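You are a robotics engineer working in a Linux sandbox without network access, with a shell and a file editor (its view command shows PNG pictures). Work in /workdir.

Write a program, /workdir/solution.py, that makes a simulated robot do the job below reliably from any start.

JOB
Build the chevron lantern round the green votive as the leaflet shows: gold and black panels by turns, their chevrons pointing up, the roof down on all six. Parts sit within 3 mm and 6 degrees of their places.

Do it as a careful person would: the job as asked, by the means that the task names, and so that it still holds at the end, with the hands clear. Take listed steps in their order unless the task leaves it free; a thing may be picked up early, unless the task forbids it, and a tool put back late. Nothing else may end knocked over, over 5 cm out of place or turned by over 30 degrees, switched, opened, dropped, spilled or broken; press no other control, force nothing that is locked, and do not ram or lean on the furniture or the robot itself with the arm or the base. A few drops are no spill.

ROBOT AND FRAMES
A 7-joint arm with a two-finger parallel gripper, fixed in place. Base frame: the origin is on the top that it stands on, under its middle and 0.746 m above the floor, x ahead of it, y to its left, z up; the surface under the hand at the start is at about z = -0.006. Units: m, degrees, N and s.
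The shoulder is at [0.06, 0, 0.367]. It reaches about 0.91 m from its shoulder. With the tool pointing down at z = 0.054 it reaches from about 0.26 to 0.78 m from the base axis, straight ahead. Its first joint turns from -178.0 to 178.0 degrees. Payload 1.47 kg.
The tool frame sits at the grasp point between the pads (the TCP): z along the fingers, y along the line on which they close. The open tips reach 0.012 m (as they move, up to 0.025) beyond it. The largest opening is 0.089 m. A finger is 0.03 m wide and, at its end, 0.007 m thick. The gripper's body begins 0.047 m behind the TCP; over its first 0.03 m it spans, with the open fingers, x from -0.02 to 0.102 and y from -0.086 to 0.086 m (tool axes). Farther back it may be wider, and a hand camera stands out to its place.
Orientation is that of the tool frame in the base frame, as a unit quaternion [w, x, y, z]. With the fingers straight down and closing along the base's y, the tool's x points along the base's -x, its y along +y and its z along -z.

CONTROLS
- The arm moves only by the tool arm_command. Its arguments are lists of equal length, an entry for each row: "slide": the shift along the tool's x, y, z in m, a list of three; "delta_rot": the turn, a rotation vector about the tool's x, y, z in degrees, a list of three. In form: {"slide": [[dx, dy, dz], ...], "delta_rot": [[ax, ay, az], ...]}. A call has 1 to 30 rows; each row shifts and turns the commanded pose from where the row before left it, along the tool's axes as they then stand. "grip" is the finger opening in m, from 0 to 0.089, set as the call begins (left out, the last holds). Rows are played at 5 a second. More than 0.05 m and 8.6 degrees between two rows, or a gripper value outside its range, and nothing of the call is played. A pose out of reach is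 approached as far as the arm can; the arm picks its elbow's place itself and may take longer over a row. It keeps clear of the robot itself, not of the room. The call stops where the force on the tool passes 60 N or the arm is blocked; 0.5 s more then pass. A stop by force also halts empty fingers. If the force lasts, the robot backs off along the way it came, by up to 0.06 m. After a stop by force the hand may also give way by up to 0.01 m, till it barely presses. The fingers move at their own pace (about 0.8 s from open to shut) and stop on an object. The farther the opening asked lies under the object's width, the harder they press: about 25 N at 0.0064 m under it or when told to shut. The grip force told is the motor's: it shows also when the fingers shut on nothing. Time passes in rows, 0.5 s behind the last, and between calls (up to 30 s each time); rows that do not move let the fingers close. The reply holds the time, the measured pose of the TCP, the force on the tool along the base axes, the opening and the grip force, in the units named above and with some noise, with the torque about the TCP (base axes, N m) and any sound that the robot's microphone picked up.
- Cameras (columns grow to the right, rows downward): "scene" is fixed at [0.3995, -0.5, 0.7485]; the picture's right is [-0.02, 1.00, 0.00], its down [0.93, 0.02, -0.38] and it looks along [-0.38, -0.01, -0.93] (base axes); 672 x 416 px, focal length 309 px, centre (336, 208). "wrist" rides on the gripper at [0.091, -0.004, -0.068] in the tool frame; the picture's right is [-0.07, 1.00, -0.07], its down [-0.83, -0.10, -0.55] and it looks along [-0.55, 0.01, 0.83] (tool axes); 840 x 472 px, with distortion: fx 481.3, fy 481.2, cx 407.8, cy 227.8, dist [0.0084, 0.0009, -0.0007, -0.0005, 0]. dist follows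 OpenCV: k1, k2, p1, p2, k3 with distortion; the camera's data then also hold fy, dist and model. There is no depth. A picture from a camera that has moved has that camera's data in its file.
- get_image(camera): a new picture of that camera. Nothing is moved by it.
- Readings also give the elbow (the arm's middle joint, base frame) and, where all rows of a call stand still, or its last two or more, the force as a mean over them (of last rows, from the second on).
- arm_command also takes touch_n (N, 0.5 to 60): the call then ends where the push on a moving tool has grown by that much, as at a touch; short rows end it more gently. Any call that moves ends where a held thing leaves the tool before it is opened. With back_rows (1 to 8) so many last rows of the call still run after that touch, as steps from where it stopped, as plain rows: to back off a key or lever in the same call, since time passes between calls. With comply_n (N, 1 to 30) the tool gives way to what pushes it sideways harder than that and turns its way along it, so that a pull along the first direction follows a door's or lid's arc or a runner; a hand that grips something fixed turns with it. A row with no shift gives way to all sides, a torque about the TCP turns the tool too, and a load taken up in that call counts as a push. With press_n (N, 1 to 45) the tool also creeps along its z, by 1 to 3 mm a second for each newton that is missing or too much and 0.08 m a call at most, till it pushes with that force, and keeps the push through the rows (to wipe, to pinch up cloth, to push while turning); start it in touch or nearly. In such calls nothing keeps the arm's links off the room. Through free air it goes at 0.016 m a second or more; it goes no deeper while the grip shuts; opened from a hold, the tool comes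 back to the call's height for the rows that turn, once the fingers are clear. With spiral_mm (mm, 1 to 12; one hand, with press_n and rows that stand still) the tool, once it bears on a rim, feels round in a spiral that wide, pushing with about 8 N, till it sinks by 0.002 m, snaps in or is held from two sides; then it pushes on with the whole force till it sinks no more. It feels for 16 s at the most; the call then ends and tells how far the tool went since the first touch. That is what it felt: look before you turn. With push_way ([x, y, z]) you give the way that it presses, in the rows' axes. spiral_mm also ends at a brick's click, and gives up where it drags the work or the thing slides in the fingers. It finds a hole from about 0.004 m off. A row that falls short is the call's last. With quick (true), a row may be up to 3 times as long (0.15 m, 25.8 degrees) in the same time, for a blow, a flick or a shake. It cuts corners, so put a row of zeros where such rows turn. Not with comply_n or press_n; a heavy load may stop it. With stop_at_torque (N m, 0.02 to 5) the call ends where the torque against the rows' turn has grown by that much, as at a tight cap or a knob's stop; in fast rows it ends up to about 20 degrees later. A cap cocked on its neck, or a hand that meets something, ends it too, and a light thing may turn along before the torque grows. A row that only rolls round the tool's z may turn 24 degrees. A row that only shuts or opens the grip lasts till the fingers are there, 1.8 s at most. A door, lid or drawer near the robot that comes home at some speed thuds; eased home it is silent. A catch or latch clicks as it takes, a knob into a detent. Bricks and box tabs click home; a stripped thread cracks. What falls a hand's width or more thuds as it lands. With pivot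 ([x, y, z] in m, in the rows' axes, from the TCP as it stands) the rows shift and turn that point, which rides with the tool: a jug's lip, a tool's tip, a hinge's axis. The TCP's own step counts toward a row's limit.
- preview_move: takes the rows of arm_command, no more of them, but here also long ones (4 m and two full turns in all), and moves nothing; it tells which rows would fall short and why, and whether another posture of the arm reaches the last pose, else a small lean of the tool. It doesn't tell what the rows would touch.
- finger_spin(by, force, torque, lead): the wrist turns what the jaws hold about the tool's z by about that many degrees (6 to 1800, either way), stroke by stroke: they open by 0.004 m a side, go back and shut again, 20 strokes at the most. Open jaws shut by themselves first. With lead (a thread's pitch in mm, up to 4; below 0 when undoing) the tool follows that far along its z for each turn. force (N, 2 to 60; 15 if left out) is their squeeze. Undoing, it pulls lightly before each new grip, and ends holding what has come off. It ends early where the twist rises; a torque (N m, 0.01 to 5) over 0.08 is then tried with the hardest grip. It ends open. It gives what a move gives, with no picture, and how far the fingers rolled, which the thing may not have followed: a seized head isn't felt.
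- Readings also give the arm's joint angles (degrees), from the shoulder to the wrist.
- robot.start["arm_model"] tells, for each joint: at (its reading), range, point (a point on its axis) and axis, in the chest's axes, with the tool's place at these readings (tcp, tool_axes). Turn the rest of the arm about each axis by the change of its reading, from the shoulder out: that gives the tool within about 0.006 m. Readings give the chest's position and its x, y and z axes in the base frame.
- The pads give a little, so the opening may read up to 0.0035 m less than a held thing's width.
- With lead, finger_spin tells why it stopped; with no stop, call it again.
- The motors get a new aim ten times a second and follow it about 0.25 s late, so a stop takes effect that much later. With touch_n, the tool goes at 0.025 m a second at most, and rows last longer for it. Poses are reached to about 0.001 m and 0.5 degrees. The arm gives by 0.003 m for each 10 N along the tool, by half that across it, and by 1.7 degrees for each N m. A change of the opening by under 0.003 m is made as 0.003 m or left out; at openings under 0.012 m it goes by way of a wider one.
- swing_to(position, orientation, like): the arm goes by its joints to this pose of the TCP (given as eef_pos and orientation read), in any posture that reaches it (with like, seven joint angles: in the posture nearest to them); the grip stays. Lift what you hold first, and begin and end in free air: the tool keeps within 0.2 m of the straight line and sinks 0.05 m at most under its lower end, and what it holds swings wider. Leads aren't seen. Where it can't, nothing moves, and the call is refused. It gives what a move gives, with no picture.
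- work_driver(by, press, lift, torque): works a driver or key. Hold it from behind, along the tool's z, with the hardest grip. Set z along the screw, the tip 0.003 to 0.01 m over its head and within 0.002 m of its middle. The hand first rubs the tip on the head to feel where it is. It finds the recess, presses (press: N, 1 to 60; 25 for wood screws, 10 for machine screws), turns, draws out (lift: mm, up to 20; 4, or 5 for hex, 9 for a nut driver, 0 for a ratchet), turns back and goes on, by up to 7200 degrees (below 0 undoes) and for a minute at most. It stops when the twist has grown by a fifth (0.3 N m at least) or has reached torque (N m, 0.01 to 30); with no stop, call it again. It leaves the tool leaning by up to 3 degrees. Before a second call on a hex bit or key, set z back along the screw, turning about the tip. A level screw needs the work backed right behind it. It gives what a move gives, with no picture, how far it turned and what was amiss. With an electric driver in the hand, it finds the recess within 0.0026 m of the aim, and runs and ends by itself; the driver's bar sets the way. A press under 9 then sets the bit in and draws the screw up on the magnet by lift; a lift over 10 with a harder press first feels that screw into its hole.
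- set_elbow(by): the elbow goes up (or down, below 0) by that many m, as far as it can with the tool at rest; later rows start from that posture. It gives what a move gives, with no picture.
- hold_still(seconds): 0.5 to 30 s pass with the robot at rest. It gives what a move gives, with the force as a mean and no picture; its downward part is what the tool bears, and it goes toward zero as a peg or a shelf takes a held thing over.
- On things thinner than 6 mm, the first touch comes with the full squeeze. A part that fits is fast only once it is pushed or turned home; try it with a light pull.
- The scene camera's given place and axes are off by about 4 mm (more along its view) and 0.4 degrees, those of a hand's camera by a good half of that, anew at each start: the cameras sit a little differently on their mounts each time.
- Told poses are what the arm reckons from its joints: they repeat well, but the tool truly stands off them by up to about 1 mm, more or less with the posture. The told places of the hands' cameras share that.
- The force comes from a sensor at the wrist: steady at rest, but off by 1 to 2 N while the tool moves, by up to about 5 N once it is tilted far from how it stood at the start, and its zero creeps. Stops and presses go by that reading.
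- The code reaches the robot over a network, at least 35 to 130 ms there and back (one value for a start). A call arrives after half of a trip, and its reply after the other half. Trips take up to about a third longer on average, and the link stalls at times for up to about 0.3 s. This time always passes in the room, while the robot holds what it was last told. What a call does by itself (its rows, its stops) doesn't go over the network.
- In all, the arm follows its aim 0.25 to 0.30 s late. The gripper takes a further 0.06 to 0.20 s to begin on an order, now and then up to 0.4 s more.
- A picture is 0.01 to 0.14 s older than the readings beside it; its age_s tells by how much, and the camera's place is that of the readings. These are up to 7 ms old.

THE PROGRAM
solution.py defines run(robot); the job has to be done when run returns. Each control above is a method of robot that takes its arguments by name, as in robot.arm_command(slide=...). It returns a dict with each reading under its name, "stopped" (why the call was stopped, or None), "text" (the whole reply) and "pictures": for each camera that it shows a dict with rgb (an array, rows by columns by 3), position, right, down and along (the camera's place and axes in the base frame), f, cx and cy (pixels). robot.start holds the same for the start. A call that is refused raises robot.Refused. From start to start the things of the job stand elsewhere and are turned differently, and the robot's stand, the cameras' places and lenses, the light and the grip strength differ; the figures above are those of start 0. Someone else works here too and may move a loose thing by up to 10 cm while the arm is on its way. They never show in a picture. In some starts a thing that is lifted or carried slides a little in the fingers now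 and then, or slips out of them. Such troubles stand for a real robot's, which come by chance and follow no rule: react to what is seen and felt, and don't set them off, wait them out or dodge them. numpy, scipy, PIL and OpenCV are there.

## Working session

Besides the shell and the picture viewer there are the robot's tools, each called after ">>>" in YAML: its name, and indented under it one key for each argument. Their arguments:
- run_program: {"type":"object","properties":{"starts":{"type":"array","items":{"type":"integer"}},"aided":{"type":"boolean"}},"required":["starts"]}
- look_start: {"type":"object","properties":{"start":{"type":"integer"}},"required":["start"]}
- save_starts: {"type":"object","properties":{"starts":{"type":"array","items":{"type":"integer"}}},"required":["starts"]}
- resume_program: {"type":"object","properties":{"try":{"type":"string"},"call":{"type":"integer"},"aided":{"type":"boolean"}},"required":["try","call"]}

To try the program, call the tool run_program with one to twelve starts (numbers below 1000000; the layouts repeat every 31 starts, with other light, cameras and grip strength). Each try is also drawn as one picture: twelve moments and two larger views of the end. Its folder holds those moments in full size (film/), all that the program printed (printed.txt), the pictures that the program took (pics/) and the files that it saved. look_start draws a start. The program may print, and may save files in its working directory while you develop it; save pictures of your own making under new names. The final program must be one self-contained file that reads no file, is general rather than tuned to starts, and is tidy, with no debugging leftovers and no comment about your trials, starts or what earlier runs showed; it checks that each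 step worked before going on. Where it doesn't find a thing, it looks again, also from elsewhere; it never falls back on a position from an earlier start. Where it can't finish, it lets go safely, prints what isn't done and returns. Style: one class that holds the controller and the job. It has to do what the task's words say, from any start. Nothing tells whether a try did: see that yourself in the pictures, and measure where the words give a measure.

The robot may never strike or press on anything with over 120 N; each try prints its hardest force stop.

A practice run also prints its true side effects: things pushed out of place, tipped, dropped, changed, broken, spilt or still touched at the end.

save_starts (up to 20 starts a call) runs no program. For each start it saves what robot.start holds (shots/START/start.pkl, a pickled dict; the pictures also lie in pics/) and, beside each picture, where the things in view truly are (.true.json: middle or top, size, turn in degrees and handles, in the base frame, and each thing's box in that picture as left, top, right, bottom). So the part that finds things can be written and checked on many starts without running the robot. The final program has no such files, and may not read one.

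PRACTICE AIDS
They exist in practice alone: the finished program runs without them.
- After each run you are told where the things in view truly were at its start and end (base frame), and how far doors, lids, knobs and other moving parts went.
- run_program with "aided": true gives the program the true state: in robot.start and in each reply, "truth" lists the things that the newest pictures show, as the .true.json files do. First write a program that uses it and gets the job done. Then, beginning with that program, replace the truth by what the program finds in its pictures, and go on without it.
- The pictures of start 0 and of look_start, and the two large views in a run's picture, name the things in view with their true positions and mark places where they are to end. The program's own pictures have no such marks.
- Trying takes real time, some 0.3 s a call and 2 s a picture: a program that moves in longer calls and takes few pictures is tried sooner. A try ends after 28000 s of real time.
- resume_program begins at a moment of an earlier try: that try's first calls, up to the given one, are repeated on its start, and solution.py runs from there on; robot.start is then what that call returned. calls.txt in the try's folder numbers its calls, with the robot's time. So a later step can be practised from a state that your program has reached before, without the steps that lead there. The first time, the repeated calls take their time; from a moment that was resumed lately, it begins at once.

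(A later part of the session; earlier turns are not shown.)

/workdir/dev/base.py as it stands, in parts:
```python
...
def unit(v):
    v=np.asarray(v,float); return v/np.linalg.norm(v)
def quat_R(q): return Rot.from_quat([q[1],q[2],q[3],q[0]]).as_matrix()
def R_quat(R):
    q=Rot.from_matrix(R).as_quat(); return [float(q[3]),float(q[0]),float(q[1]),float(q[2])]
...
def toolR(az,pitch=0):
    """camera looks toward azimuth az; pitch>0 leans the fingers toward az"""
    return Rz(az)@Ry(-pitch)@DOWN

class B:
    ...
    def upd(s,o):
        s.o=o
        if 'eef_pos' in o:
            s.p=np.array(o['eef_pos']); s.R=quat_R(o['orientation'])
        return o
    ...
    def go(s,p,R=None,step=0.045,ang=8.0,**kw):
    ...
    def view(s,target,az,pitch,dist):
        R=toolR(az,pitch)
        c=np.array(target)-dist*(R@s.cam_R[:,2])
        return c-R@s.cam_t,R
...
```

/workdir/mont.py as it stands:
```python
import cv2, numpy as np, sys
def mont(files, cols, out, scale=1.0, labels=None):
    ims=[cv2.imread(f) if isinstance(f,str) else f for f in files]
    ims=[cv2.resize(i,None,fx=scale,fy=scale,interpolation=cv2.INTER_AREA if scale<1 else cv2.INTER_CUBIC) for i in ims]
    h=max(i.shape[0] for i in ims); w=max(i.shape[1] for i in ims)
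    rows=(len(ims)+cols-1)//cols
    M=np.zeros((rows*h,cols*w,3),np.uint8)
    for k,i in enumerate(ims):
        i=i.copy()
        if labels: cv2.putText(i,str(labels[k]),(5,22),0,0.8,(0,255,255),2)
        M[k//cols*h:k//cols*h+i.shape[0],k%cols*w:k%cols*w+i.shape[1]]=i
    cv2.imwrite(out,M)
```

```bash
cd /workdir && cat > dev/kin.py <<'E'
class Arm:
    """Product-of-exponentials model from robot.start['arm_model']."""
    def __init__(s,start):
        m=start['arm_model']; A=np.array(start['chest axes']).T; c=np.array(start['chest position'])
        s.q0=np.radians(m['at']); s.lim=np.radians(m['range'])
        s.pt=np.array(m['point'])@A.T+c; s.ax=np.array([unit(A@a) for a in m['axis']])
        s.p0=A@m['tcp']+c; s.R0=A@np.array(m['tool_axes']).T
    def fk(s,q):
        R=np.eye(3); t=np.zeros(3); P=[];X=[]
        Rs=Rot.from_rotvec(s.ax*(q-s.q0)[:,None]).as_matrix()
        for i in range(7):
            P.append(R@s.pt[i]+t); X.append(R@s.ax[i])
            t=t+R@(s.pt[i]-Rs[i]@s.pt[i]); R=R@Rs[i]
        return R@s.p0+t,R@s.R0,np.array(P),np.array(X)
E
python3 -c "
exec(open('dev/base.py').read());exec(open('dev/kin.py').read())
np.set_printoptions(precision=4,suppress=True,linewidth=200)
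for i in range(31):
    s=pickle.load(open(f'shots/{i}/start.pkl','rb'))
    a=Arm(s); p,R,P,X=a.fk(np.zeros(7))
    w=s['pictures']['wrist']; Rt=quat_R(s['orientation'])
    print(i,s['joint angles'],p,R[:,0],Rt.T@(w['position']-s['eef_pos']),Rt.T@w['along'],w['f'],w['dist'][:2])
print(P,X,R,s['arm_model']['range'])
"
```

```text
0 [-92.7, -16.2, 4.7, 142.8, 1.7, 53.4, 90.8] [-0.0409 -0.      1.2493] [-1.     -0.0003  0.0001] [ 0.0909 -0.0041 -0.0683] [-0.5516  0.0136  0.8339] 481.3 [0.0084 0.0009]
1 [-62.4, -6.2, 2.8, 128.4, 0.4, 57.8, 120.1] [-0.041  -0.      1.2495] [-1.     -0.0005  0.    ] [ 0.0911 -0.004  -0.068 ] [-0.4618 -0.0146  0.8869] 440.2 [0.0149 0.0083]
2 [79.1, -55.6, -55.4, 136.1, -43.0, 85.3, -135.8] [-0.0408 -0.0001  1.2492] [-1.     -0.0003  0.0001] [ 0.0932  0.0009 -0.0691] [-0.4947  0.0385  0.8682] 414.9 [-0.0383  0.0001]
3 [46.2, -0.2, 5.8, 121.4, 0.0, 58.8, -128.0] [-0.0413 -0.0001  1.2496] [-1.      0.0004 -0.0001] [ 0.0869  0.0024 -0.0684] [-0.5422 -0.0439  0.8391] 392.5 [-0.0371  0.0115]
4 [-92.1, -48.3, 67.7, 123.5, 44.2, 82.5, 138.9] [-0.041   0.0002  1.2494] [-1.      0.0002  0.    ] [ 0.0845 -0.0044 -0.0662] [-0.5672  0.0641  0.821 ] 417.4 [-0.0294  0.0042]
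5 [71.6, 2.3, 5.5, 129.3, -0.3, 48.5, -102.6] [-0.0409  0.      1.2492] [-1.      0.0003 -0.    ] [ 0.0933 -0.0028 -0.0662] [-0.5567 -0.046   0.8294] 460.8 [-0.0504  0.0149]
6 [-70.7, 40.8, 88.1, 119.3, -45.2, 67.1, -141.8] [-0.041  -0.      1.2492] [-1.      0.      0.0001] [ 0.0865  0.0028 -0.0677] [-0.479  -0.0438  0.8768] 479.6 [-0.0031  0.0205]
7 [-82.7, 43.7, 85.6, 120.3, -49.2, 65.8, -153.5] [-0.0412  0.0001  1.2495] [-1.      0.0001 -0.0001] [ 0.0923 -0.0041 -0.0655] [-0.4638  0.044   0.8848] 434.5 [-0.0266  0.0101]
8 [74.8, -30.3, -67.8, 132.6, -31.4, 63.6, -154.8] [-0.041   0.0001  1.2492] [-1.     -0.0002 -0.    ] [ 0.0881 -0.0018 -0.0703] [-0.5658 -0.0092  0.8245] 414.5 [-0.0125  0.0167]
9 [-53.5, -27.2, 14.1, 149.9, 7.6, 56.8, 135.0] [-0.041   0.0001  1.2492] [-1.      0.0002 -0.0001] [ 0.0889  0.0043 -0.0646] [-0.5044 -0.0283  0.8631] 457.3 [-0.0122  0.0039]
10 [51.7, -4.6, 6.1, 118.8, 0.5, 65.7, -122.4] [-0.041   0.0002  1.2493] [-1.  0. -0.] [ 0.0862 -0.001  -0.0654] [-0.4782 -0.0406  0.8773] 463.1 [ 0.0026 -0.0126]
11 [-103.9, -54.1, 72.6, 130.0, 52.0, 79.0, 124.1] [-0.0412  0.      1.2494] [-1.      0.0003 -0.0001] [ 0.0878  0.0026 -0.0672] [-0.5494 -0.0636  0.8331] 464.2 [-0.0338 -0.0057]
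12 [-54.4, 4.7, -2.2, 126.8, 0.3, 48.5, 123.2] [-0.041   0.0002  1.2493] [-1.      0.0004 -0.0001] [ 0.0855  0.0002 -0.0677] [-0.4561 -0.0705  0.8872] 447.5 [-0.0493  0.0174]
13 [46.6, -20.1, 7.4, 143.7, 3.0, 56.3, -128.2] [-0.0409 -0.0001  1.2495] [-1.     -0.0002  0.0001] [ 0.083   0.001  -0.0648] [-0.5487 -0.0555  0.8342] 430.4 [-0.0138 -0.0129]
14 [80.5, 14.5, 7.1, 111.6, -2.2, 54.1, -91.3] [-0.0408 -0.      1.2494] [-1.     -0.0001  0.0001] [ 0.0845  0.0019 -0.0668] [-0.5486 -0.0068  0.8361] 486.7 [0.0001 0.0051]
15 [73.9, -30.9, -50.9, 135.6, -25.6, 67.2, -142.1] [-0.0407 -0.0002  1.2493] [-1.      0.0001 -0.0001] [ 0.0892  0.0034 -0.0693] [-0.5166  0.0127  0.8561] 490.7 [-0.036 -0.003]
16 [-4.9, 6.7, -17.0, 121.9, 2.7, 51.5, 156.7] [-0.0409 -0.      1.2494] [-1.     -0.0003  0.0001] [ 0.0887 -0.0049 -0.0668] [-0.5617 -0.0011  0.8273] 445.0 [-0.0132 -0.0095]
17 [-75.3, 0.5, 0.5, 127.1, 0.0, 52.4, 105.2] [-0.041  -0.0002  1.2494] [-1.     -0.      0.0001] [ 0.0902  0.0031 -0.0652] [-0.5027  0.0541  0.8628] 400.6 [0.0169 0.0028]
18 [55.1, -19.6, -46.1, 128.3, -15.3, 66.4, -163.3] [-0.0409 -0.      1.2493] [-1.      0.0005  0.    ] [ 0.0937  0.0026 -0.0682] [-0.5154  0.0335  0.8563] 414.0 [-0.0077 -0.0049]
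19 [-62.6, -16.4, 5.8, 134.3, 1.9, 62.0, 122.1] [-0.0412 -0.0001  1.2494] [-1.      0.     -0.0001] [ 0.0866  0.     -0.0681] [-0.5823  0.0283  0.8125] 478.6 [-0.025   0.0153]
20 [-86.1, 44.1, 104.8, 124.7, -44.2, 74.8, -141.5] [-0.0412  0.0001  1.2492] [-1.      0.0004 -0.0002] [ 0.0891  0.0012 -0.0661] [-0.4529  0.0079  0.8915] 419.7 [-0.01   -0.0018]
21 [61.8, -5.9, 5.5, 124.0, 0.7, 62.0, -113.1] [-0.0409 -0.0003  1.2495] [-1.     -0.0001 -0.0001] [ 0.092   0.0052 -0.0686] [-0.4455 -0.0676  0.8927] 376.2 [-0.008   0.0214]
22 [-4.0, 9.4, 29.9, 122.8, -6.3, 49.2, -150.3] [-0.0406 -0.0001  1.2493] [-1.     -0.0001 -0.    ] [ 0.0878 -0.0015 -0.0637] [-0.5305 -0.0519  0.846 ] 455.2 [-0.0251  0.0177]
23 [-52.2, 4.6, 23.1, 118.0, -2.2, 57.7, 152.0] [-0.0409  0.      1.2493] [-1.     -0.0001  0.0001] [ 0.0914 -0.0044 -0.0698] [-0.5738 -0.0615  0.8167] 395.4 [-0.0026  0.019 ]
24 [-51.4, -18.6, 15.1, 148.5, 6.1, 49.8, 138.8] [-0.0409  0.      1.2496] [-1.     -0.0005  0.0002] [ 0.094  -0.0049 -0.0672] [-0.5857  0.066   0.8078] 395.1 [0.0056 0.0128]
25 [43.0, -16.7, 7.6, 140.2, 2.8, 56.4, -131.3] [-0.0411 -0.      1.2495] [-1.     -0.0004 -0.0001] [ 0.0851 -0.0014 -0.0648] [-0.564  -0.0423  0.8248] 432.6 [-0.0154  0.0059]
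26 [-101.5, -50.7, 66.5, 124.9, 45.5, 83.7, 127.6] [-0.0409  0.0001  1.2491] [-1.     -0.0003 -0.0001] [ 0.0936  0.0023 -0.0661] [-0.5221  0.0293  0.8524] 478.6 [-0.0202  0.0042]
27 [-68.4, 40.4, 86.5, 119.7, -45.1, 65.7, -140.2] [-0.0407  0.0002  1.2492] [-1.     -0.0002 -0.0001] [ 0.0866  0.0058 -0.0646] [-0.565  -0.0448  0.824 ] 497.2 [-0.0536  0.0309]
28 [92.5, -32.4, -67.5, 130.7, -32.6, 66.7, -137.2] [-0.0411  0.0001  1.2492] [-1.     -0.0004 -0.0001] [ 0.0847 -0.0041 -0.0654] [-0.4619 -0.0377  0.8862] 389.6 [0.0116 0.0068]
29 [67.8, -28.1, -49.1, 146.0, -25.7, 56.2, -142.6] [-0.0409 -0.0001  1.2495] [-1.     -0.0004  0.    ] [ 0.0869  0.002  -0.0678] [-0.5197 -0.0104  0.8544] 388.7 [0.018  0.0215]
30 [28.9, 5.4, 10.5, 117.0, -1.1, 57.7, -140.0] [-0.041   0.0001  1.2493] [-1.     -0.0003 -0.    ] [ 0.0856 -0.0035 -0.0685] [-0.4535  0.0469  0.89  ] 419.7 [-0.0595  0.0036]
[[ 0.06    0.0002  0.3669]
 [ 0.06    0.0002  0.3669]
 [ 0.06    0.0002  0.66  ]
 [ 0.1125  0.0002  0.6599]
 [ 0.0349  0.0002  1.0024]
 [ 0.0349  0.0002  1.0024]
 [-0.041   0.0002  1.0995]] [[ 0.      0.      1.    ]
 [-0.0003  1.      0.    ]
 [-0.     -0.      1.    ]
 [-0.0004  1.      0.    ]
 [ 0.     -0.0001  1.    ]
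 [-0.0003  1.      0.    ]
 [-0.     -0.0001  1.    ]] [[-1.      0.0003 -0.    ]
 [-0.0003 -1.     -0.0001]
 [-0.     -0.0001  1.    ]] [[-175.0, 175.0], [-116.0, 118.0], [-175.0, 175.0], [-3.0, 181.0], [-175.0, 175.0], [-95.0, 178.0], [-175.0, 175.0]]
```

```bash
cd /workdir && python3 -c "
from mont import *
import glob
f=sorted(glob.glob('runs/004_start0/pics/*wrist.png'))[1:]
mont([cv2.imread(x)[::-1,::-1] for x in f],2,'tmp/a.png',1.0)"
```

```text
(no output)
```

View /workdir/tmp/a.png

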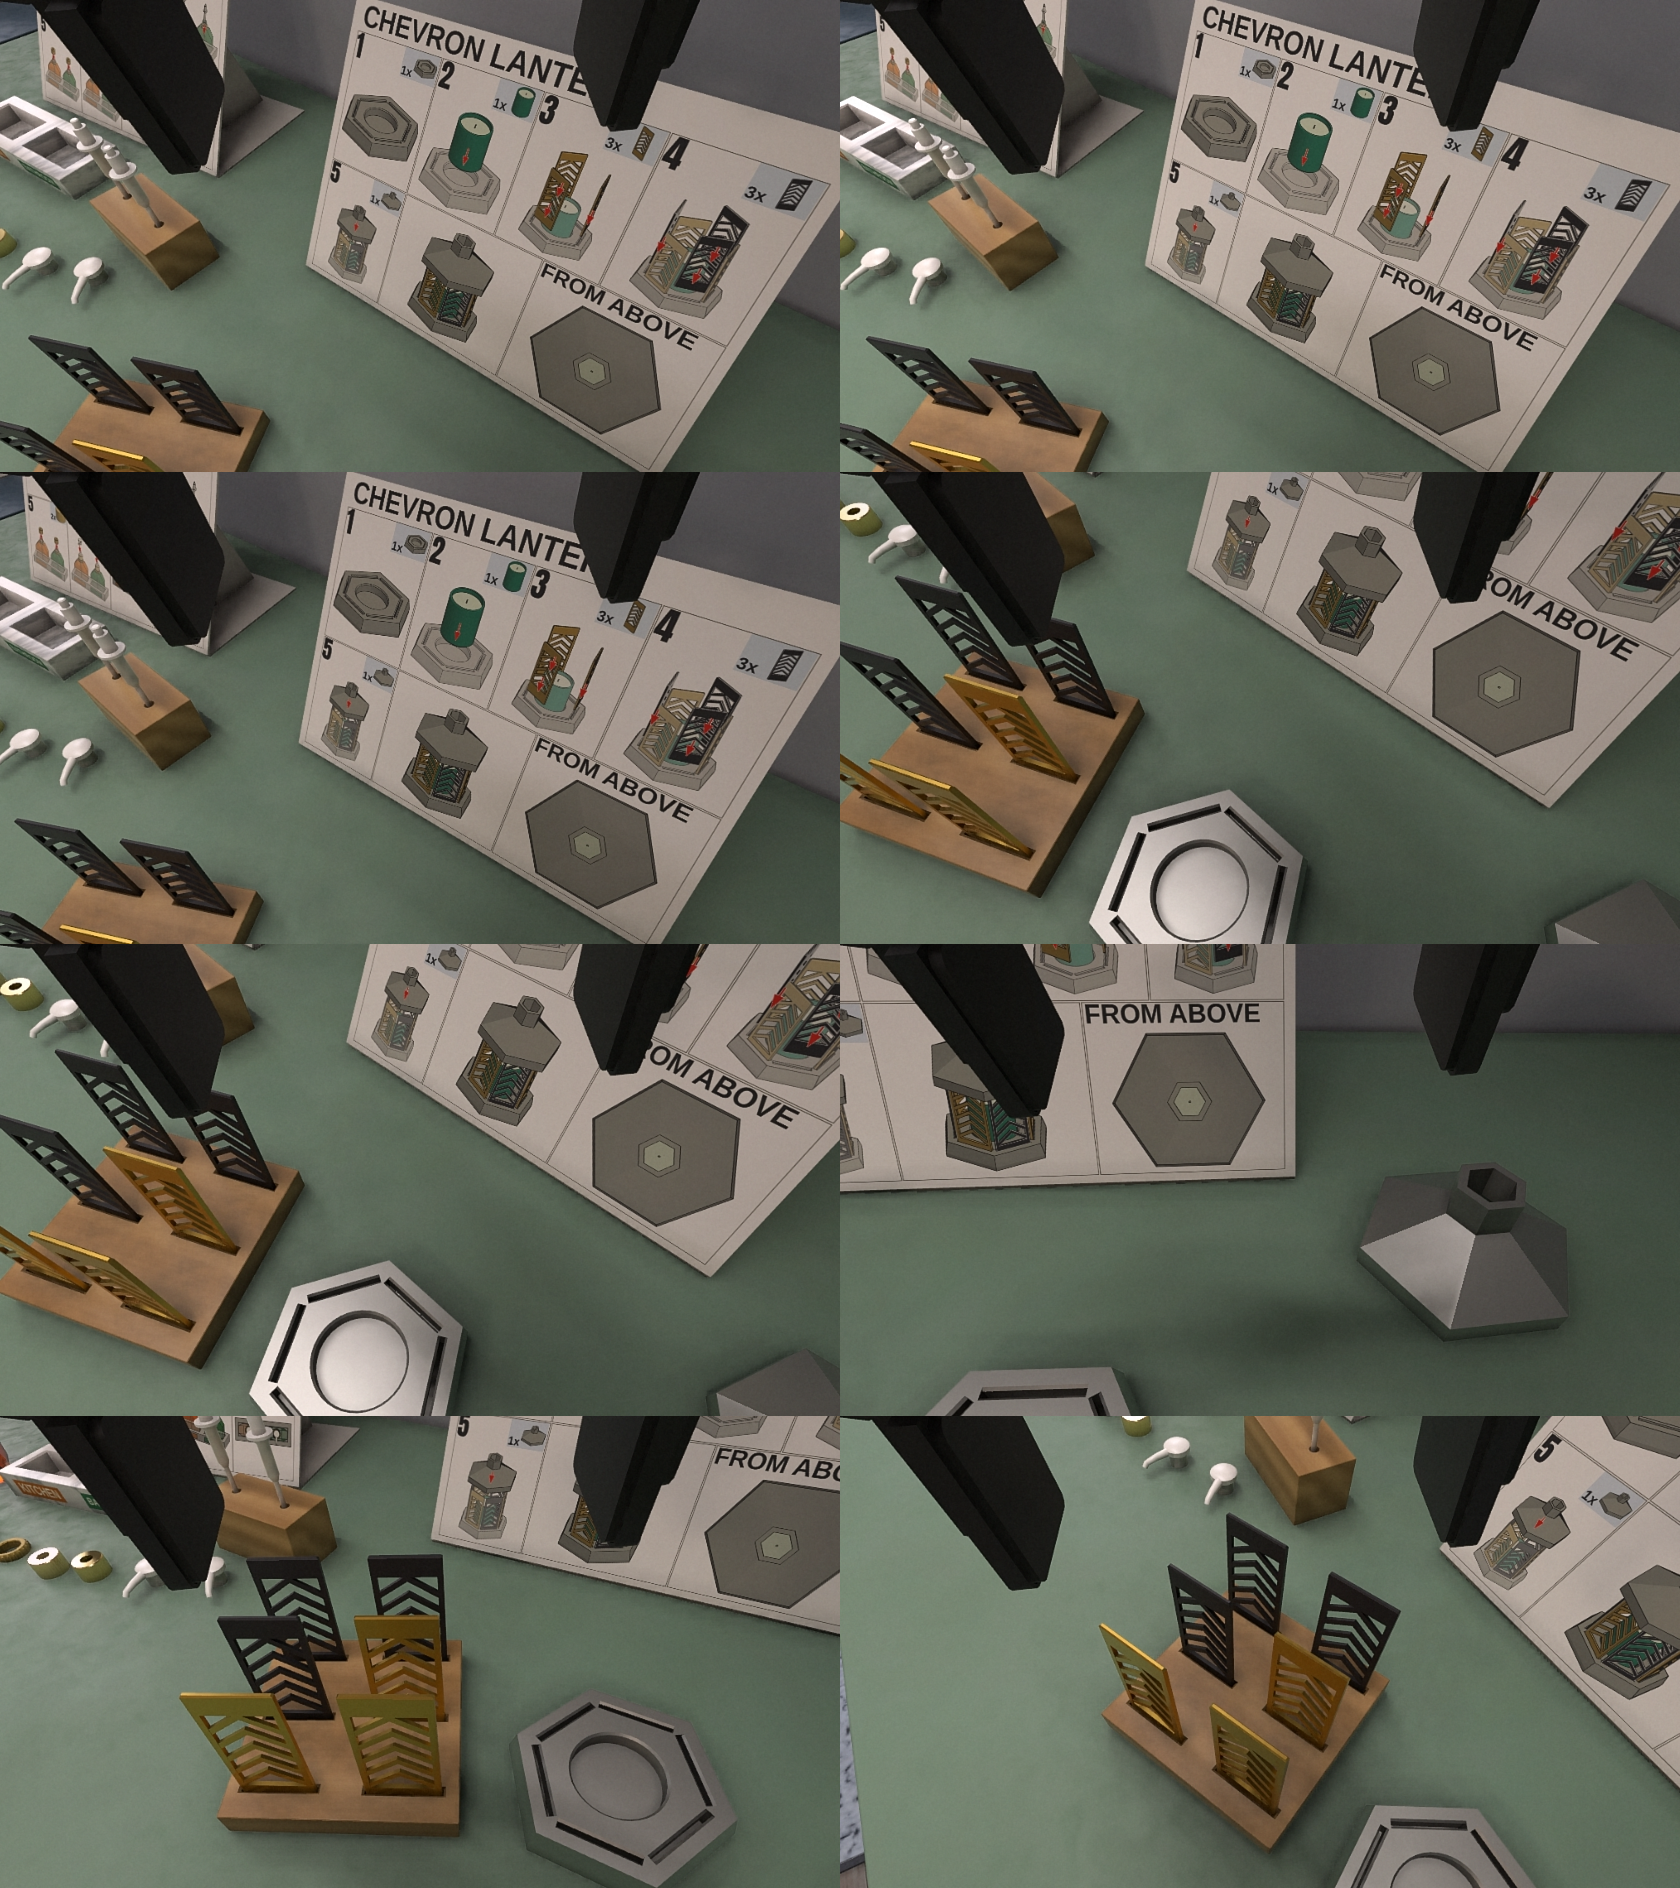

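```bash
cd /workdir && python3 -c "
from mont import *
import json
ims=[];lab=[]
for i in range(31):
  best=None
  for cam in ['scene','wrist']:
    t=json.load(open(f'shots/{i}/pics/000_{cam}.true.json'))['things']
    b=np.array([x['box'] for x in t if 'chevron' in x['name'] and 'box' in x])
    if len(b)<4: continue
    im=cv2.imread(f'shots/{i}/pics/000_{cam}.png')
    l,tp=np.maximum(b[:,:2].min(0)-4,0); r,bt=b[:,2:].max(0)+4
    c=im[tp:bt,l:r]
    if c.size==0: continue
    if best is None or c.size>best.size: best=c
  if best is None: continue
  k=270/max(best.shape[:2]); ims.append(np.clip(cv2.resize(best,None,fx=k,fy=k,interpolation=cv2.INTER_CUBIC)*1.6,0,255).astype(np.uint8)); lab.append(i)
mont(ims,7,'tmp/a.png',1.0,lab)
for i in range(31):
    t=json.load(open(f'shots/{i}/pics/000_scene.true.json'))['things']
    print(i,[(x['name'][0],x['yaw'],x['tilt']) for x in t if 'chevron' in x['name']], [ (x['size'],x['foot_top_z']) for x in t if 'chevron' in x['name']][:1]) if i%3==0 else 0
"
```

```text
0 [('g', 164.0, 2), ('b', 164.0, 2), ('g', 164.0, 2), ('b', 164.0, 2), ('g', 164.0, 2), ('b', 164.0, 2)] [([0.052, 0.003, 0.118], [0.001, 0.119])]
3 [('g', 17.0, 3), ('b', 17.0, 3), ('g', 17.0, 3), ('b', 17.0, 3), ('g', 17.0, 2), ('b', 17.0, 2)] [([0.049, 0.003, 0.112], [-0.001, 0.111])]
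6 [('g', -24.0, 3), ('b', -24.0, 2), ('g', -24.0, 2), ('b', -24.0, 3), ('g', -24.0, 3), ('b', -24.0, 3)] [([0.047, 0.003, 0.108], [0.005, 0.113])]
9 [('g', -49.0, 3), ('b', -49.0, 3), ('g', -49.0, 3), ('b', -49.0, 3), ('g', -49.0, 3), ('b', -49.0, 3)] [([0.047, 0.003, 0.107], [-0.003, 0.103])]
12 [('g', 11.0, 3), ('b', 11.0, 3), ('g', 11.0, 3), ('b', 11.0, 3), ('g', 11.0, 3), ('b', 11.0, 3)] [([0.05, 0.003, 0.116], [0.003, 0.119])]
15 [('g', 179.0, 2), ('b', 179.0, 2), ('g', 179.0, 2), ('b', 179.0, 2), ('g', 179.0, 2), ('b', 179.0, 2)] [([0.05, 0.003, 0.115], [-0.001, 0.114])]
18 [('g', -4.0, 2), ('b', -4.0, 2), ('g', -4.0, 2), ('b', 176.0, 2), ('g', -4.0, 3), ('b', 176.0, 3)] [([0.045, 0.003, 0.104], [0.005, 0.109])]
21 [('g', 21.0, 2), ('b', 21.0, 2), ('g', 21.0, 2), ('b', 21.0, 2), ('g', 21.0, 2), ('b', 21.0, 2)] [([0.051, 0.003, 0.116], [0.002, 0.118])]
24 [('g', 4.0, 2), ('b', 4.0, 2), ('g', 4.0, 2), ('b', 4.0, 2), ('g', 4.0, 2), ('b', 4.0, 2)] [([0.052, 0.003, 0.119], [-0.003, 0.115])]
27 [('g', -12.0, 2), ('b', -12.0, 2), ('g', -12.0, 2), ('b', -12.0, 2), ('g', -12.0, 2), ('b', -12.0, 2)] [([0.045, 0.003, 0.104], [-0.002, 0.102])]
30 [('g', 22.0, 3), ('b', 22.0, 3), ('g', 22.0, 3), ('b', 22.0, 3), ('g', 22.0, 3), ('b', 22.0, 3)] [([0.051, 0.003, 0.117], [0.006, 0.123])]
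```

View /workdir/tmp/a.png

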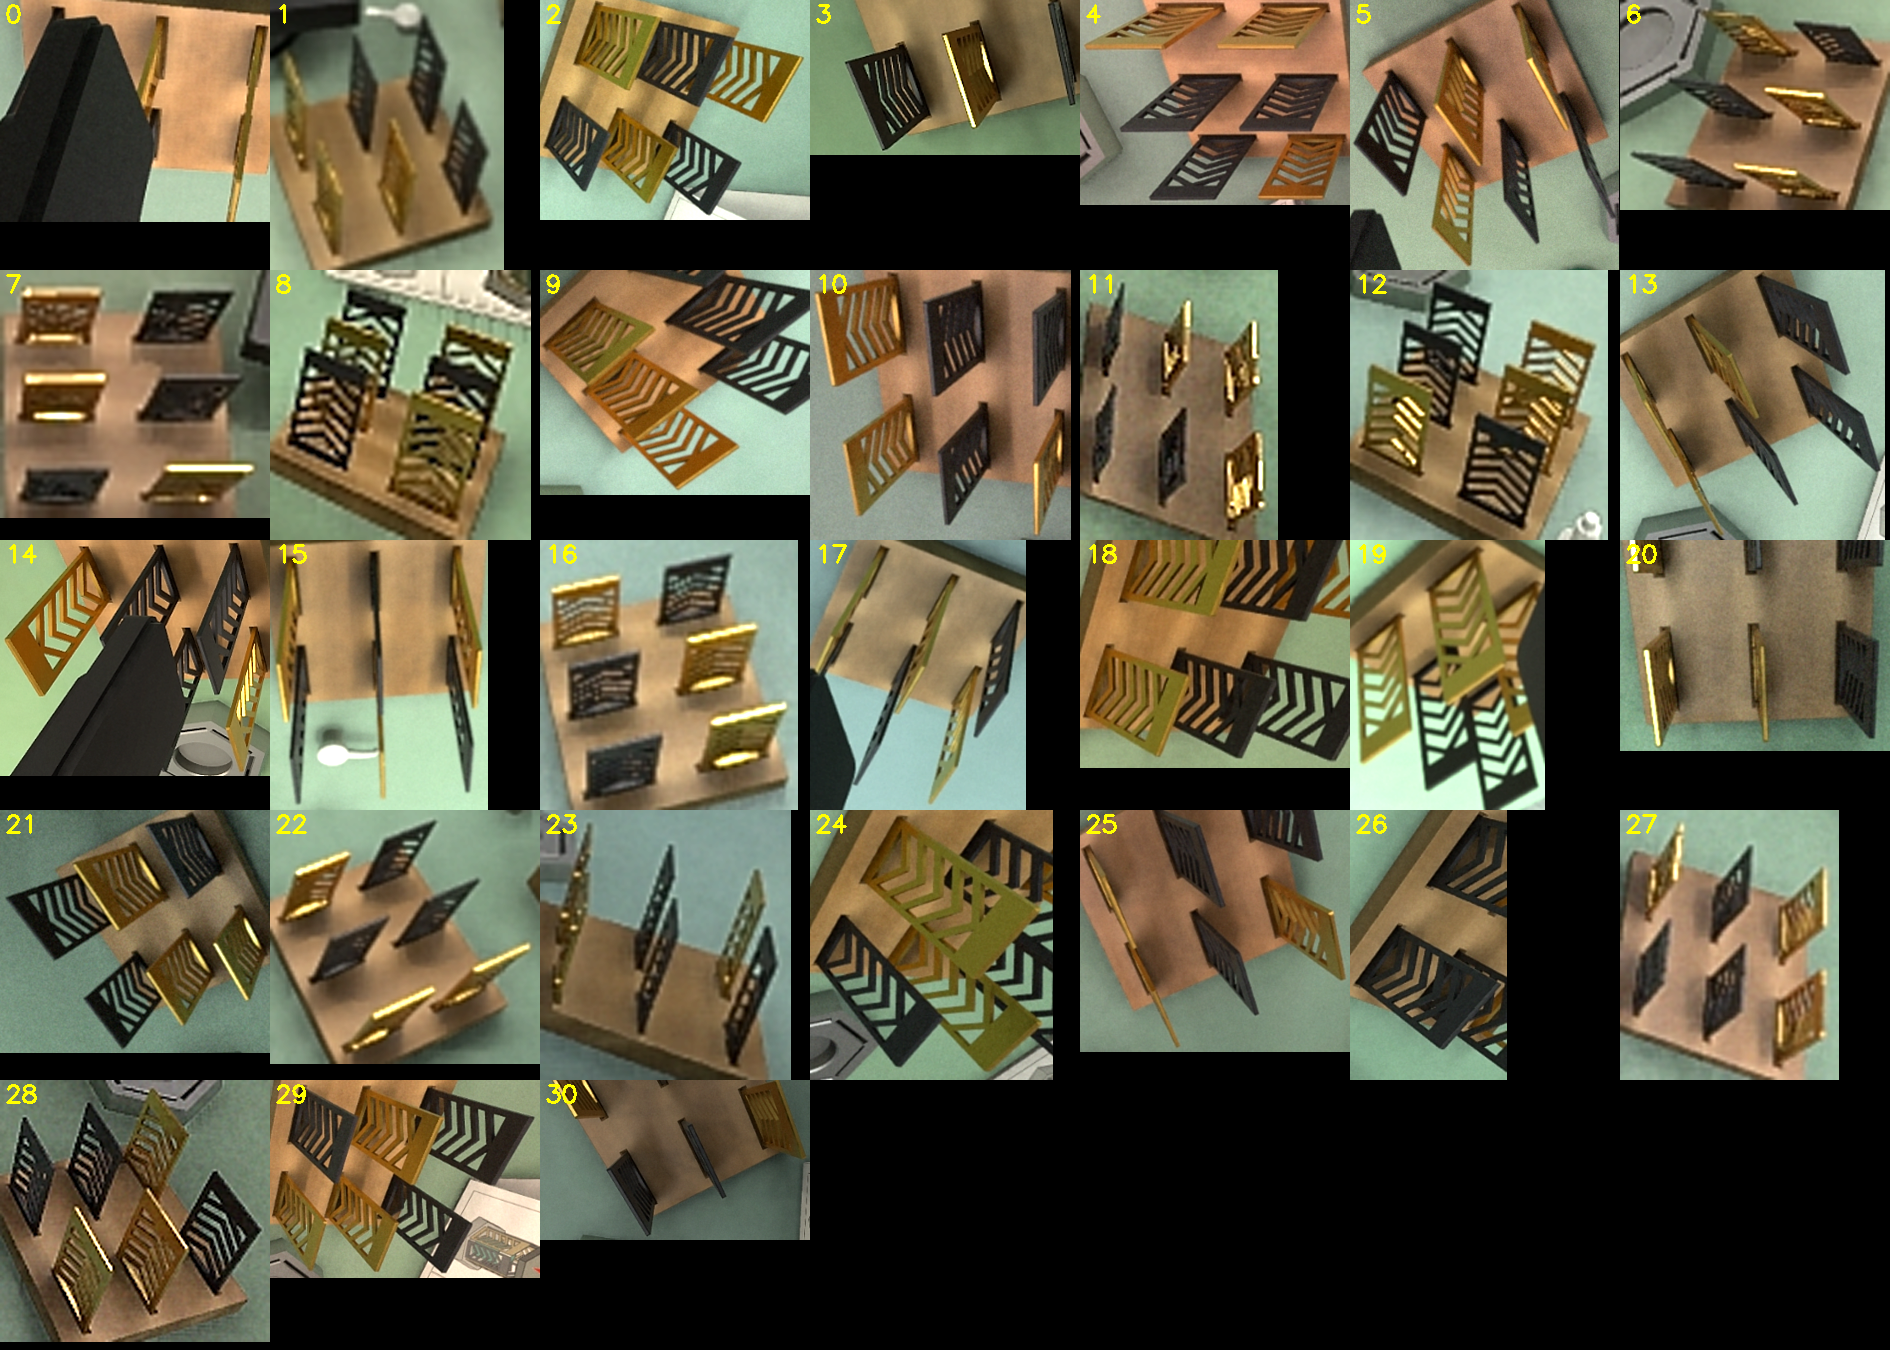

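```bash
cd /workdir && cat >> dev/kin.py <<'E'
    def ik(s,p,R,q=None,free=(0,1,3,4,5,6)):
        free=list(free)
        if q is None:
            a=np.arctan2(p[1],p[0]-0.06); h=np.arctan2(R[1,0],R[0,0])
            q=np.array([a,0.2,0,1.9,0,1.0,(a-h+np.pi)%(2*np.pi)-np.pi])
        q=q.copy()
        for it in range(100):
            pp,RR,P,X=s.fk(q)
            e=np.r_[p-pp,0.3*Rot.from_matrix(R@RR.T).as_rotvec()]
            if np.linalg.norm(e)<1e-4: break
            J=np.r_[np.cross(X,pp-P).T,0.3*X.T][:,free]
            d=J.T@np.linalg.solve(J@J.T+1e-4*np.eye(6),e)
            q[free]+=d*min(1,0.3/np.abs(d).max()); q=np.clip(q,s.lim[:,0],s.lim[:,1])
        return q,np.linalg.norm(e)
def swing(b,arm,p,R,q=None):
    q,e=arm.ik(np.array(p),R,q)
    try:
        o=b.upd(b.r.swing_to(position=list(map(float,p)),orientation=R_quat(R),like=np.degrees(q).tolist()))
        print('swing t=%.1f'%o['time'],np.round(p,3),'ikerr %.4f'%e,np.round((b.p-p)*1000,1),np.round(np.degrees(q)),o['joint angles'],o['stopped'])
    except b.r.Refused as x: print('REFUSED',x,np.round(np.degrees(q)),e)
E
cat > dev/e2.py <<'E'
def run(robot):
    b=B(robot); arm=Arm(robot.start); log=[]
    def pic(tag,cam='wrist'):
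        b.upd(robot.hold_still(seconds=0.5))
        P=b.pic(cam); log.append((tag,P,b.p,b.R,b.o['finger_gap']))
    T={t['name']:t for t in robot.start['truth']}
    swing(b,arm,[0.17,-0.35,0.3],toolR(110))
    c=np.array(T['lantern base']['centre'])+[0,0,0.01]
    for az,pt,d in [(110,0,0.3),(110,-30,0.22),(50,-30,0.2),(20,0,0.25),(80,-15,0.16),(140,20,0.22),(170,-30,0.16),(200,0,0.28)]:
        p,R=b.view(c,az,pt,d); b.go(p,R); pic('base')
    b.go([0.17,-0.35,0.3],toolR(110))
    c=np.array(T['panel holder']['centre'])+[0,0,0.07]
    for az,pt,d in [(164,-30,0.3),(120,-10,0.3),(74,10,0.27),(200,0,0.28)]:
        p,R=b.view(c,az,pt,d); b.go(p,R); pic('holder')
    b.go([0.17,-0.35,0.3],toolR(110))
    c=np.array(T['green votive']['centre'])
    for az,pt,d in [(110,-10,0.25),(60,10,0.22)]:
        p,R=b.view(c,az,pt,d); b.go(p,R); pic('votive')
    c=np.array(T['lantern roof']['centre'])
    for az,pt,d in [(110,-30,0.25),(140,20,0.24),(25,-10,0.22)]:
        p,R=b.view(c,az,pt,d); b.go(p,R); pic('roof')
    b.go([c[0],c[1],0.12],toolR(85),grip=0.07); pic('roof')
    b.go([c[0],c[1],0.062],toolR(85),touch_n=5)
    b.go(b.p,b.R,grip=0.0); pic('held')
    b.go([c[0],c[1],0.25]);  pic('held'); pic('held','scene')
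    b.go([0.2,-0.42,0.42],toolR(110)); pic('held','scene')
    S=robot.start['pictures']['scene']
    for off in ([0,0,0],[0,-0.7,0],[0.7,0,0]):
        z=unit(-S['along']+off); x=unit(np.cross([1,0,0],z)); x=x*np.sign(x[1]); R=np.c_[x,np.cross(z,x),z]
        p=S['position']+0.17*S['along']-0.065*z
        swing(b,arm,p,R,np.radians([-70,20,0,90,0,-80,0])); pic('under','scene')
    pickle.dump(log,open('log.pkl','wb'))
E
cat dev/base.py dev/kin.py dev/e2.py > solution.py
```

```text
(no output)
```

>>> run_program:
  starts: [0]
  aided: true

```text
start 0: the program ran to its end; ended at 83 s after 78 calls; force stops 0; side effects: lantern roof is still touched; picture: runs/005_start0/film.png
truly, at the start (base frame, m): green votive middle [0.17, -0.257, 0.028], turned 17.0 degrees; gold chevron panel middle [0.35, -0.455, 0.06], turned 164.0 degrees; black chevron panel middle [0.416, -0.535, 0.06], turned 164.0 degrees; gold chevron panel middle [0.334, -0.512, 0.06], turned 164.0 degrees; black chevron panel middle [0.4, -0.592, 0.06], turned 164.0 degrees; gold chevron panel middle [0.432, -0.478, 0.06], turned 164.0 degrees; black chevron panel middle [0.318, -0.569, 0.06], turned 164.0 degrees; lantern roof middle [-0.086, -0.379, 0.027], turned 25.0 degrees; lantern base middle [0.207, -0.43, 0.005], turned 140.0 degrees; lantern leaflet middle [0.052, -0.7, 0.12], turned 142.0 degrees; panel holder middle [0.376, -0.521, 0.006], turned 164.0 degrees
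truly, at the end (base frame, m): green votive middle [0.17, -0.257, 0.028], turned 17.0 degrees; gold chevron panel middle [0.35, -0.455, 0.06], turned 164.0 degrees; black chevron panel middle [0.416, -0.535, 0.06], turned 164.0 degrees; gold chevron panel middle [0.334, -0.512, 0.06], turned 164.0 degrees; black chevron panel middle [0.4, -0.592, 0.06], turned 164.0 degrees; gold chevron panel middle [0.432, -0.478, 0.06], turned 164.0 degrees; black chevron panel middle [0.318, -0.569, 0.06], turned 164.0 degrees; lantern roof middle [0.2, -0.421, 0.385], turned 50.0 degrees; lantern base middle [0.207, -0.43, 0.005], turned 140.0 degrees
.2 [ 0.17 -0.35  0.3 ] err [ 0.1 -0.4  0.6] 0.39 [-0.1, -0.2, 0.0] 0.0889 [-134.6, 51.7, 97.9, 114.4, 127.8, -80.8, -130.3] []
go t=33.1 [ 0.3507 -0.5138  0.2708] err [-28.8  26.9   3.5] 9.86 [0.3, -0.3, 0.0] 0.0889 [-108.4, 86.5, 110.9, 87.0, 92.8, -85.6, -175.2] []
go t=35.9 [ 0.3969 -0.5573  0.2681] err [-25.8  24.3   3. ] 12.71 [-0.2, -0.1, -0.1] 0.0889 [-75.8, 76.3, 94.9, 33.4, 93.6, -89.0, -172.8] []
go t=38.0 [ 0.3523 -0.602   0.2204] err [18.6 69.1 49.4] 61.47 [0.1, -0.5, 0.0] 0.0889 [-72.8, 76.5, 95.5, 27.3, 92.5, -89.6, -175.4] []
go t=40.1 [ 0.4358 -0.4996  0.2412] err [-63.2 -31.1  27. ] 68.81 [0.5, -0.1, -0.1] 0.0889 [-73.5, 77.0, 96.8, 29.4, 91.3, -90.1, -175.7] []
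go t=43.6 [ 0.17 -0.35  0.3 ] err [-1.   0.  -0.3] 0.33 [-0.2, 0.0, 0.5] 0.0889 [-135.0, 50.4, 97.2, 114.4, 128.8, -79.8, -131.6] []
go t=45.1 [ 0.1768 -0.2779  0.1742] err [0.5 0.3 0.6] 0.45 [-0.2, 0.4, 0.4] 0.0889 [-142.7, 40.9, 97.1, 148.8, 113.7, -49.7, -105.6] []
go t=48.4 [ 0.144  -0.2997  0.1361] err [ 0.1  0.1 -0. ] 0.24 [0.1, 0.0, -0.1] 0.0889 [-134.9, 50.3, 74.2, 128.4, 128.9, -54.8, -87.6] []
go t=51.8 [-0.0967 -0.3516  0.1719] err [ 73.8  15.2 -12.1] 19.63 [-0.2, -0.4, 0.0] 0.0889 [-175.0, 20.0, 72.9, 138.0, 153.6, -22.0, -176.5] []
go t=55.3 [-0.0221 -0.4337  0.1367] err [ 0.5 12.2  2.5] 7.14 [0.0, 0.0, 0.0] 0.0889 [-137.8, 79.7, 80.2, 98.6, 98.7, -94.6, -175.2] []
go t=60.1 [-0.0955 -0.3822  0.1457] err [-0.2  0.2 -0.2] 0.51 [-0.1, 0.3, -0.1] 0.0889 [-156.6, 48.0, 68.7, 121.0, 111.0, -57.1, -73.3] []
go t=63.5 [-0.086 -0.379  0.12 ] err [-0.2 -0.1 -0.2] 0.48 [0.0, 0.0, -0.1] 0.0699 [-160.4, 62.9, 73.9, 115.8, 109.0, -64.9, -137.8] []
go t=67.6 [-0.086 -0.379  0.062] err [-0.4  0.3  0.1] 0.26 [-0.2, 0.1, 0.2] 0.0699 [-156.9, 67.4, 67.1, 115.2, 102.8, -61.0, -134.7] []
go t=69.6 [-0.0864 -0.3787  0.0621] err [ 0.5  0.1 -0.1] 0.20 [0.0, -0.2, 0.7] 0.0385 [-156.9, 67.3, 67.1, 115.3, 102.7, -60.9, -134.5] []
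go t=73.2 [-0.086 -0.379  0.25 ] err [-0.8 -0.9 -0.3] 0.11 [0.0, 0.0, -1.6] 0.0385 [-164.6, 57.0, 88.2, 108.8, 121.0, -78.7, -144.5] []
go t=77.9 [ 0.2  -0.42  0.42] err [ 0.4 -0.6  0.3] 0.38 [-0.3, -0.2, -1.2] 0.0385 [-109.3, 41.1, 75.3, 71.1, 140.5, -94.7, -152.8] []
REFUSED it found no way there; nothing moved [-72.  67.   0.  65. -25. -95. -34.] 0.19137797557528582
REFUSED it found no way there; nothing moved [-61.  35.   0. 122.   0. -95. -23.] 0.1511299495309213
REFUSED it found no way there; nothing moved [-84.  51.   0.  81. -54. -95. -37.] 0.11635347591983283
```

```bash
cd /workdir/runs/005_start0 && ls; head -12 printed.txt | cut -c1-250; cd /workdir;  python3 -c "
from mont import *
import pickle
L=pickle.load(open('runs/005_start0/log.pkl','rb'))
print(len(L))
mont([l[1]['rgb'][...,::-1] for l in L[:24]],4,'tmp/a.png',0.55,list(range(24)))"
```

```text
calls.txt
film
film.png
log.pkl
pics
printed.txt
solution.py
swing t=2.6 [ 0.17 -0.35  0.3 ] ikerr 0.0000 [0.1 0.1 0. ] [-73. -18.   0. 140.  -0.  58.  -3.] [-69.2, -18.0, -3.3, 139.9, -0.9, 58.2, -1.9] None
go t=5.1 [ 0.2325 -0.5001  0.1969] err [-0.5  0.7  0.8] 0.16 [-0.2, 0.1, -0.3] 0.0889 [-69.5, 20.1, -1.5, 113.4, 0.5, 46.4, -1.4] []
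go t=8.5 [ 0.1953 -0.4011  0.13  ] err [ 0.1 -1.2 -0.5] 0.37 [-0.2, 0.0, 0.0] 0.0889 [-82.1, 14.3, 11.3, 159.7, 4.6, -23.5, -6.8] []
go t=12.0 [ 0.2268 -0.4043  0.11  ] err [ 0.2 -0.  -0.4] 0.36 [-0.5, -0.1, 0.0] 0.0889 [-43.7, 37.5, -1.1, 115.1, 127.0, -37.5, -48.5] []
go t=15.1 [ 0.1626 -0.4454  0.1552] err [0.1 0.3 0.9] 0.22 [0.0, -0.1, -0.2] 0.0889 [-92.4, 39.7, 23.8, 93.4, 160.5, -50.9, -81.2] []
go t=18.5 [ 0.2085 -0.4105  0.0772] err [ 0.   0.1 -0.6] 0.10 [0.0, -0.1, 0.0] 0.0889 [-76.1, 35.0, 21.5, 120.1, 122.7, -26.1, -87.4] []
go t=22.1 [ 0.2584 -0.4746  0.1128] err [-5.7  7.2 -2.9] 7.16 [-0.3, 0.1, -0.2] 0.0889 [-80.9, 85.3, 66.1, 42.6, 111.1, -94.4, -175.3] []
go t=25.0 [ 0.1723 -0.4259  0.0701] err [ 33.6 -17.2  16.7] 24.62 [0.5, 0.3, 0.0] 0.0889 [-124.5, 89.7, 86.4, 104.3, 91.4, -76.1, -175.3] []
go t=27.2 [ 0.2668 -0.4086  0.1802] err [-61.9 -34.8 -92.5] 46.39 [0.0, 0.1, 0.0] 0.0889 [-124.5, 89.6, 86.4, 104.2, 91.5, -76.2, -175.4] []
go t=30.2 [ 0.17 -0.35  0.3 ] err [ 0.1 -0.4  0.6] 0.39 [-0.1, -0.2, 0.0] 0.0889 [-134.6, 51.7, 97.9, 114.4, 127.8, -80.8, -130.3] []
go t=33.1 [ 0.3507 -0.5138  0.2708] err [-28.8  26.9   3.5] 9.86 [0.3, -0.3, 0.0] 0.0889 [-108.4, 86.5, 110.9, 87.0, 92.8, -85.6, -175.2] []
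go t=35.9 [ 0.3969 -0.5573  0.2681] err [-25.8  24.3   3. ] 12.71 [-0.2, -0.1, -0.1] 0.0889 [-75.8, 76.3, 94.9, 33.4, 93.6, -89.0, -172.8] []
25
```

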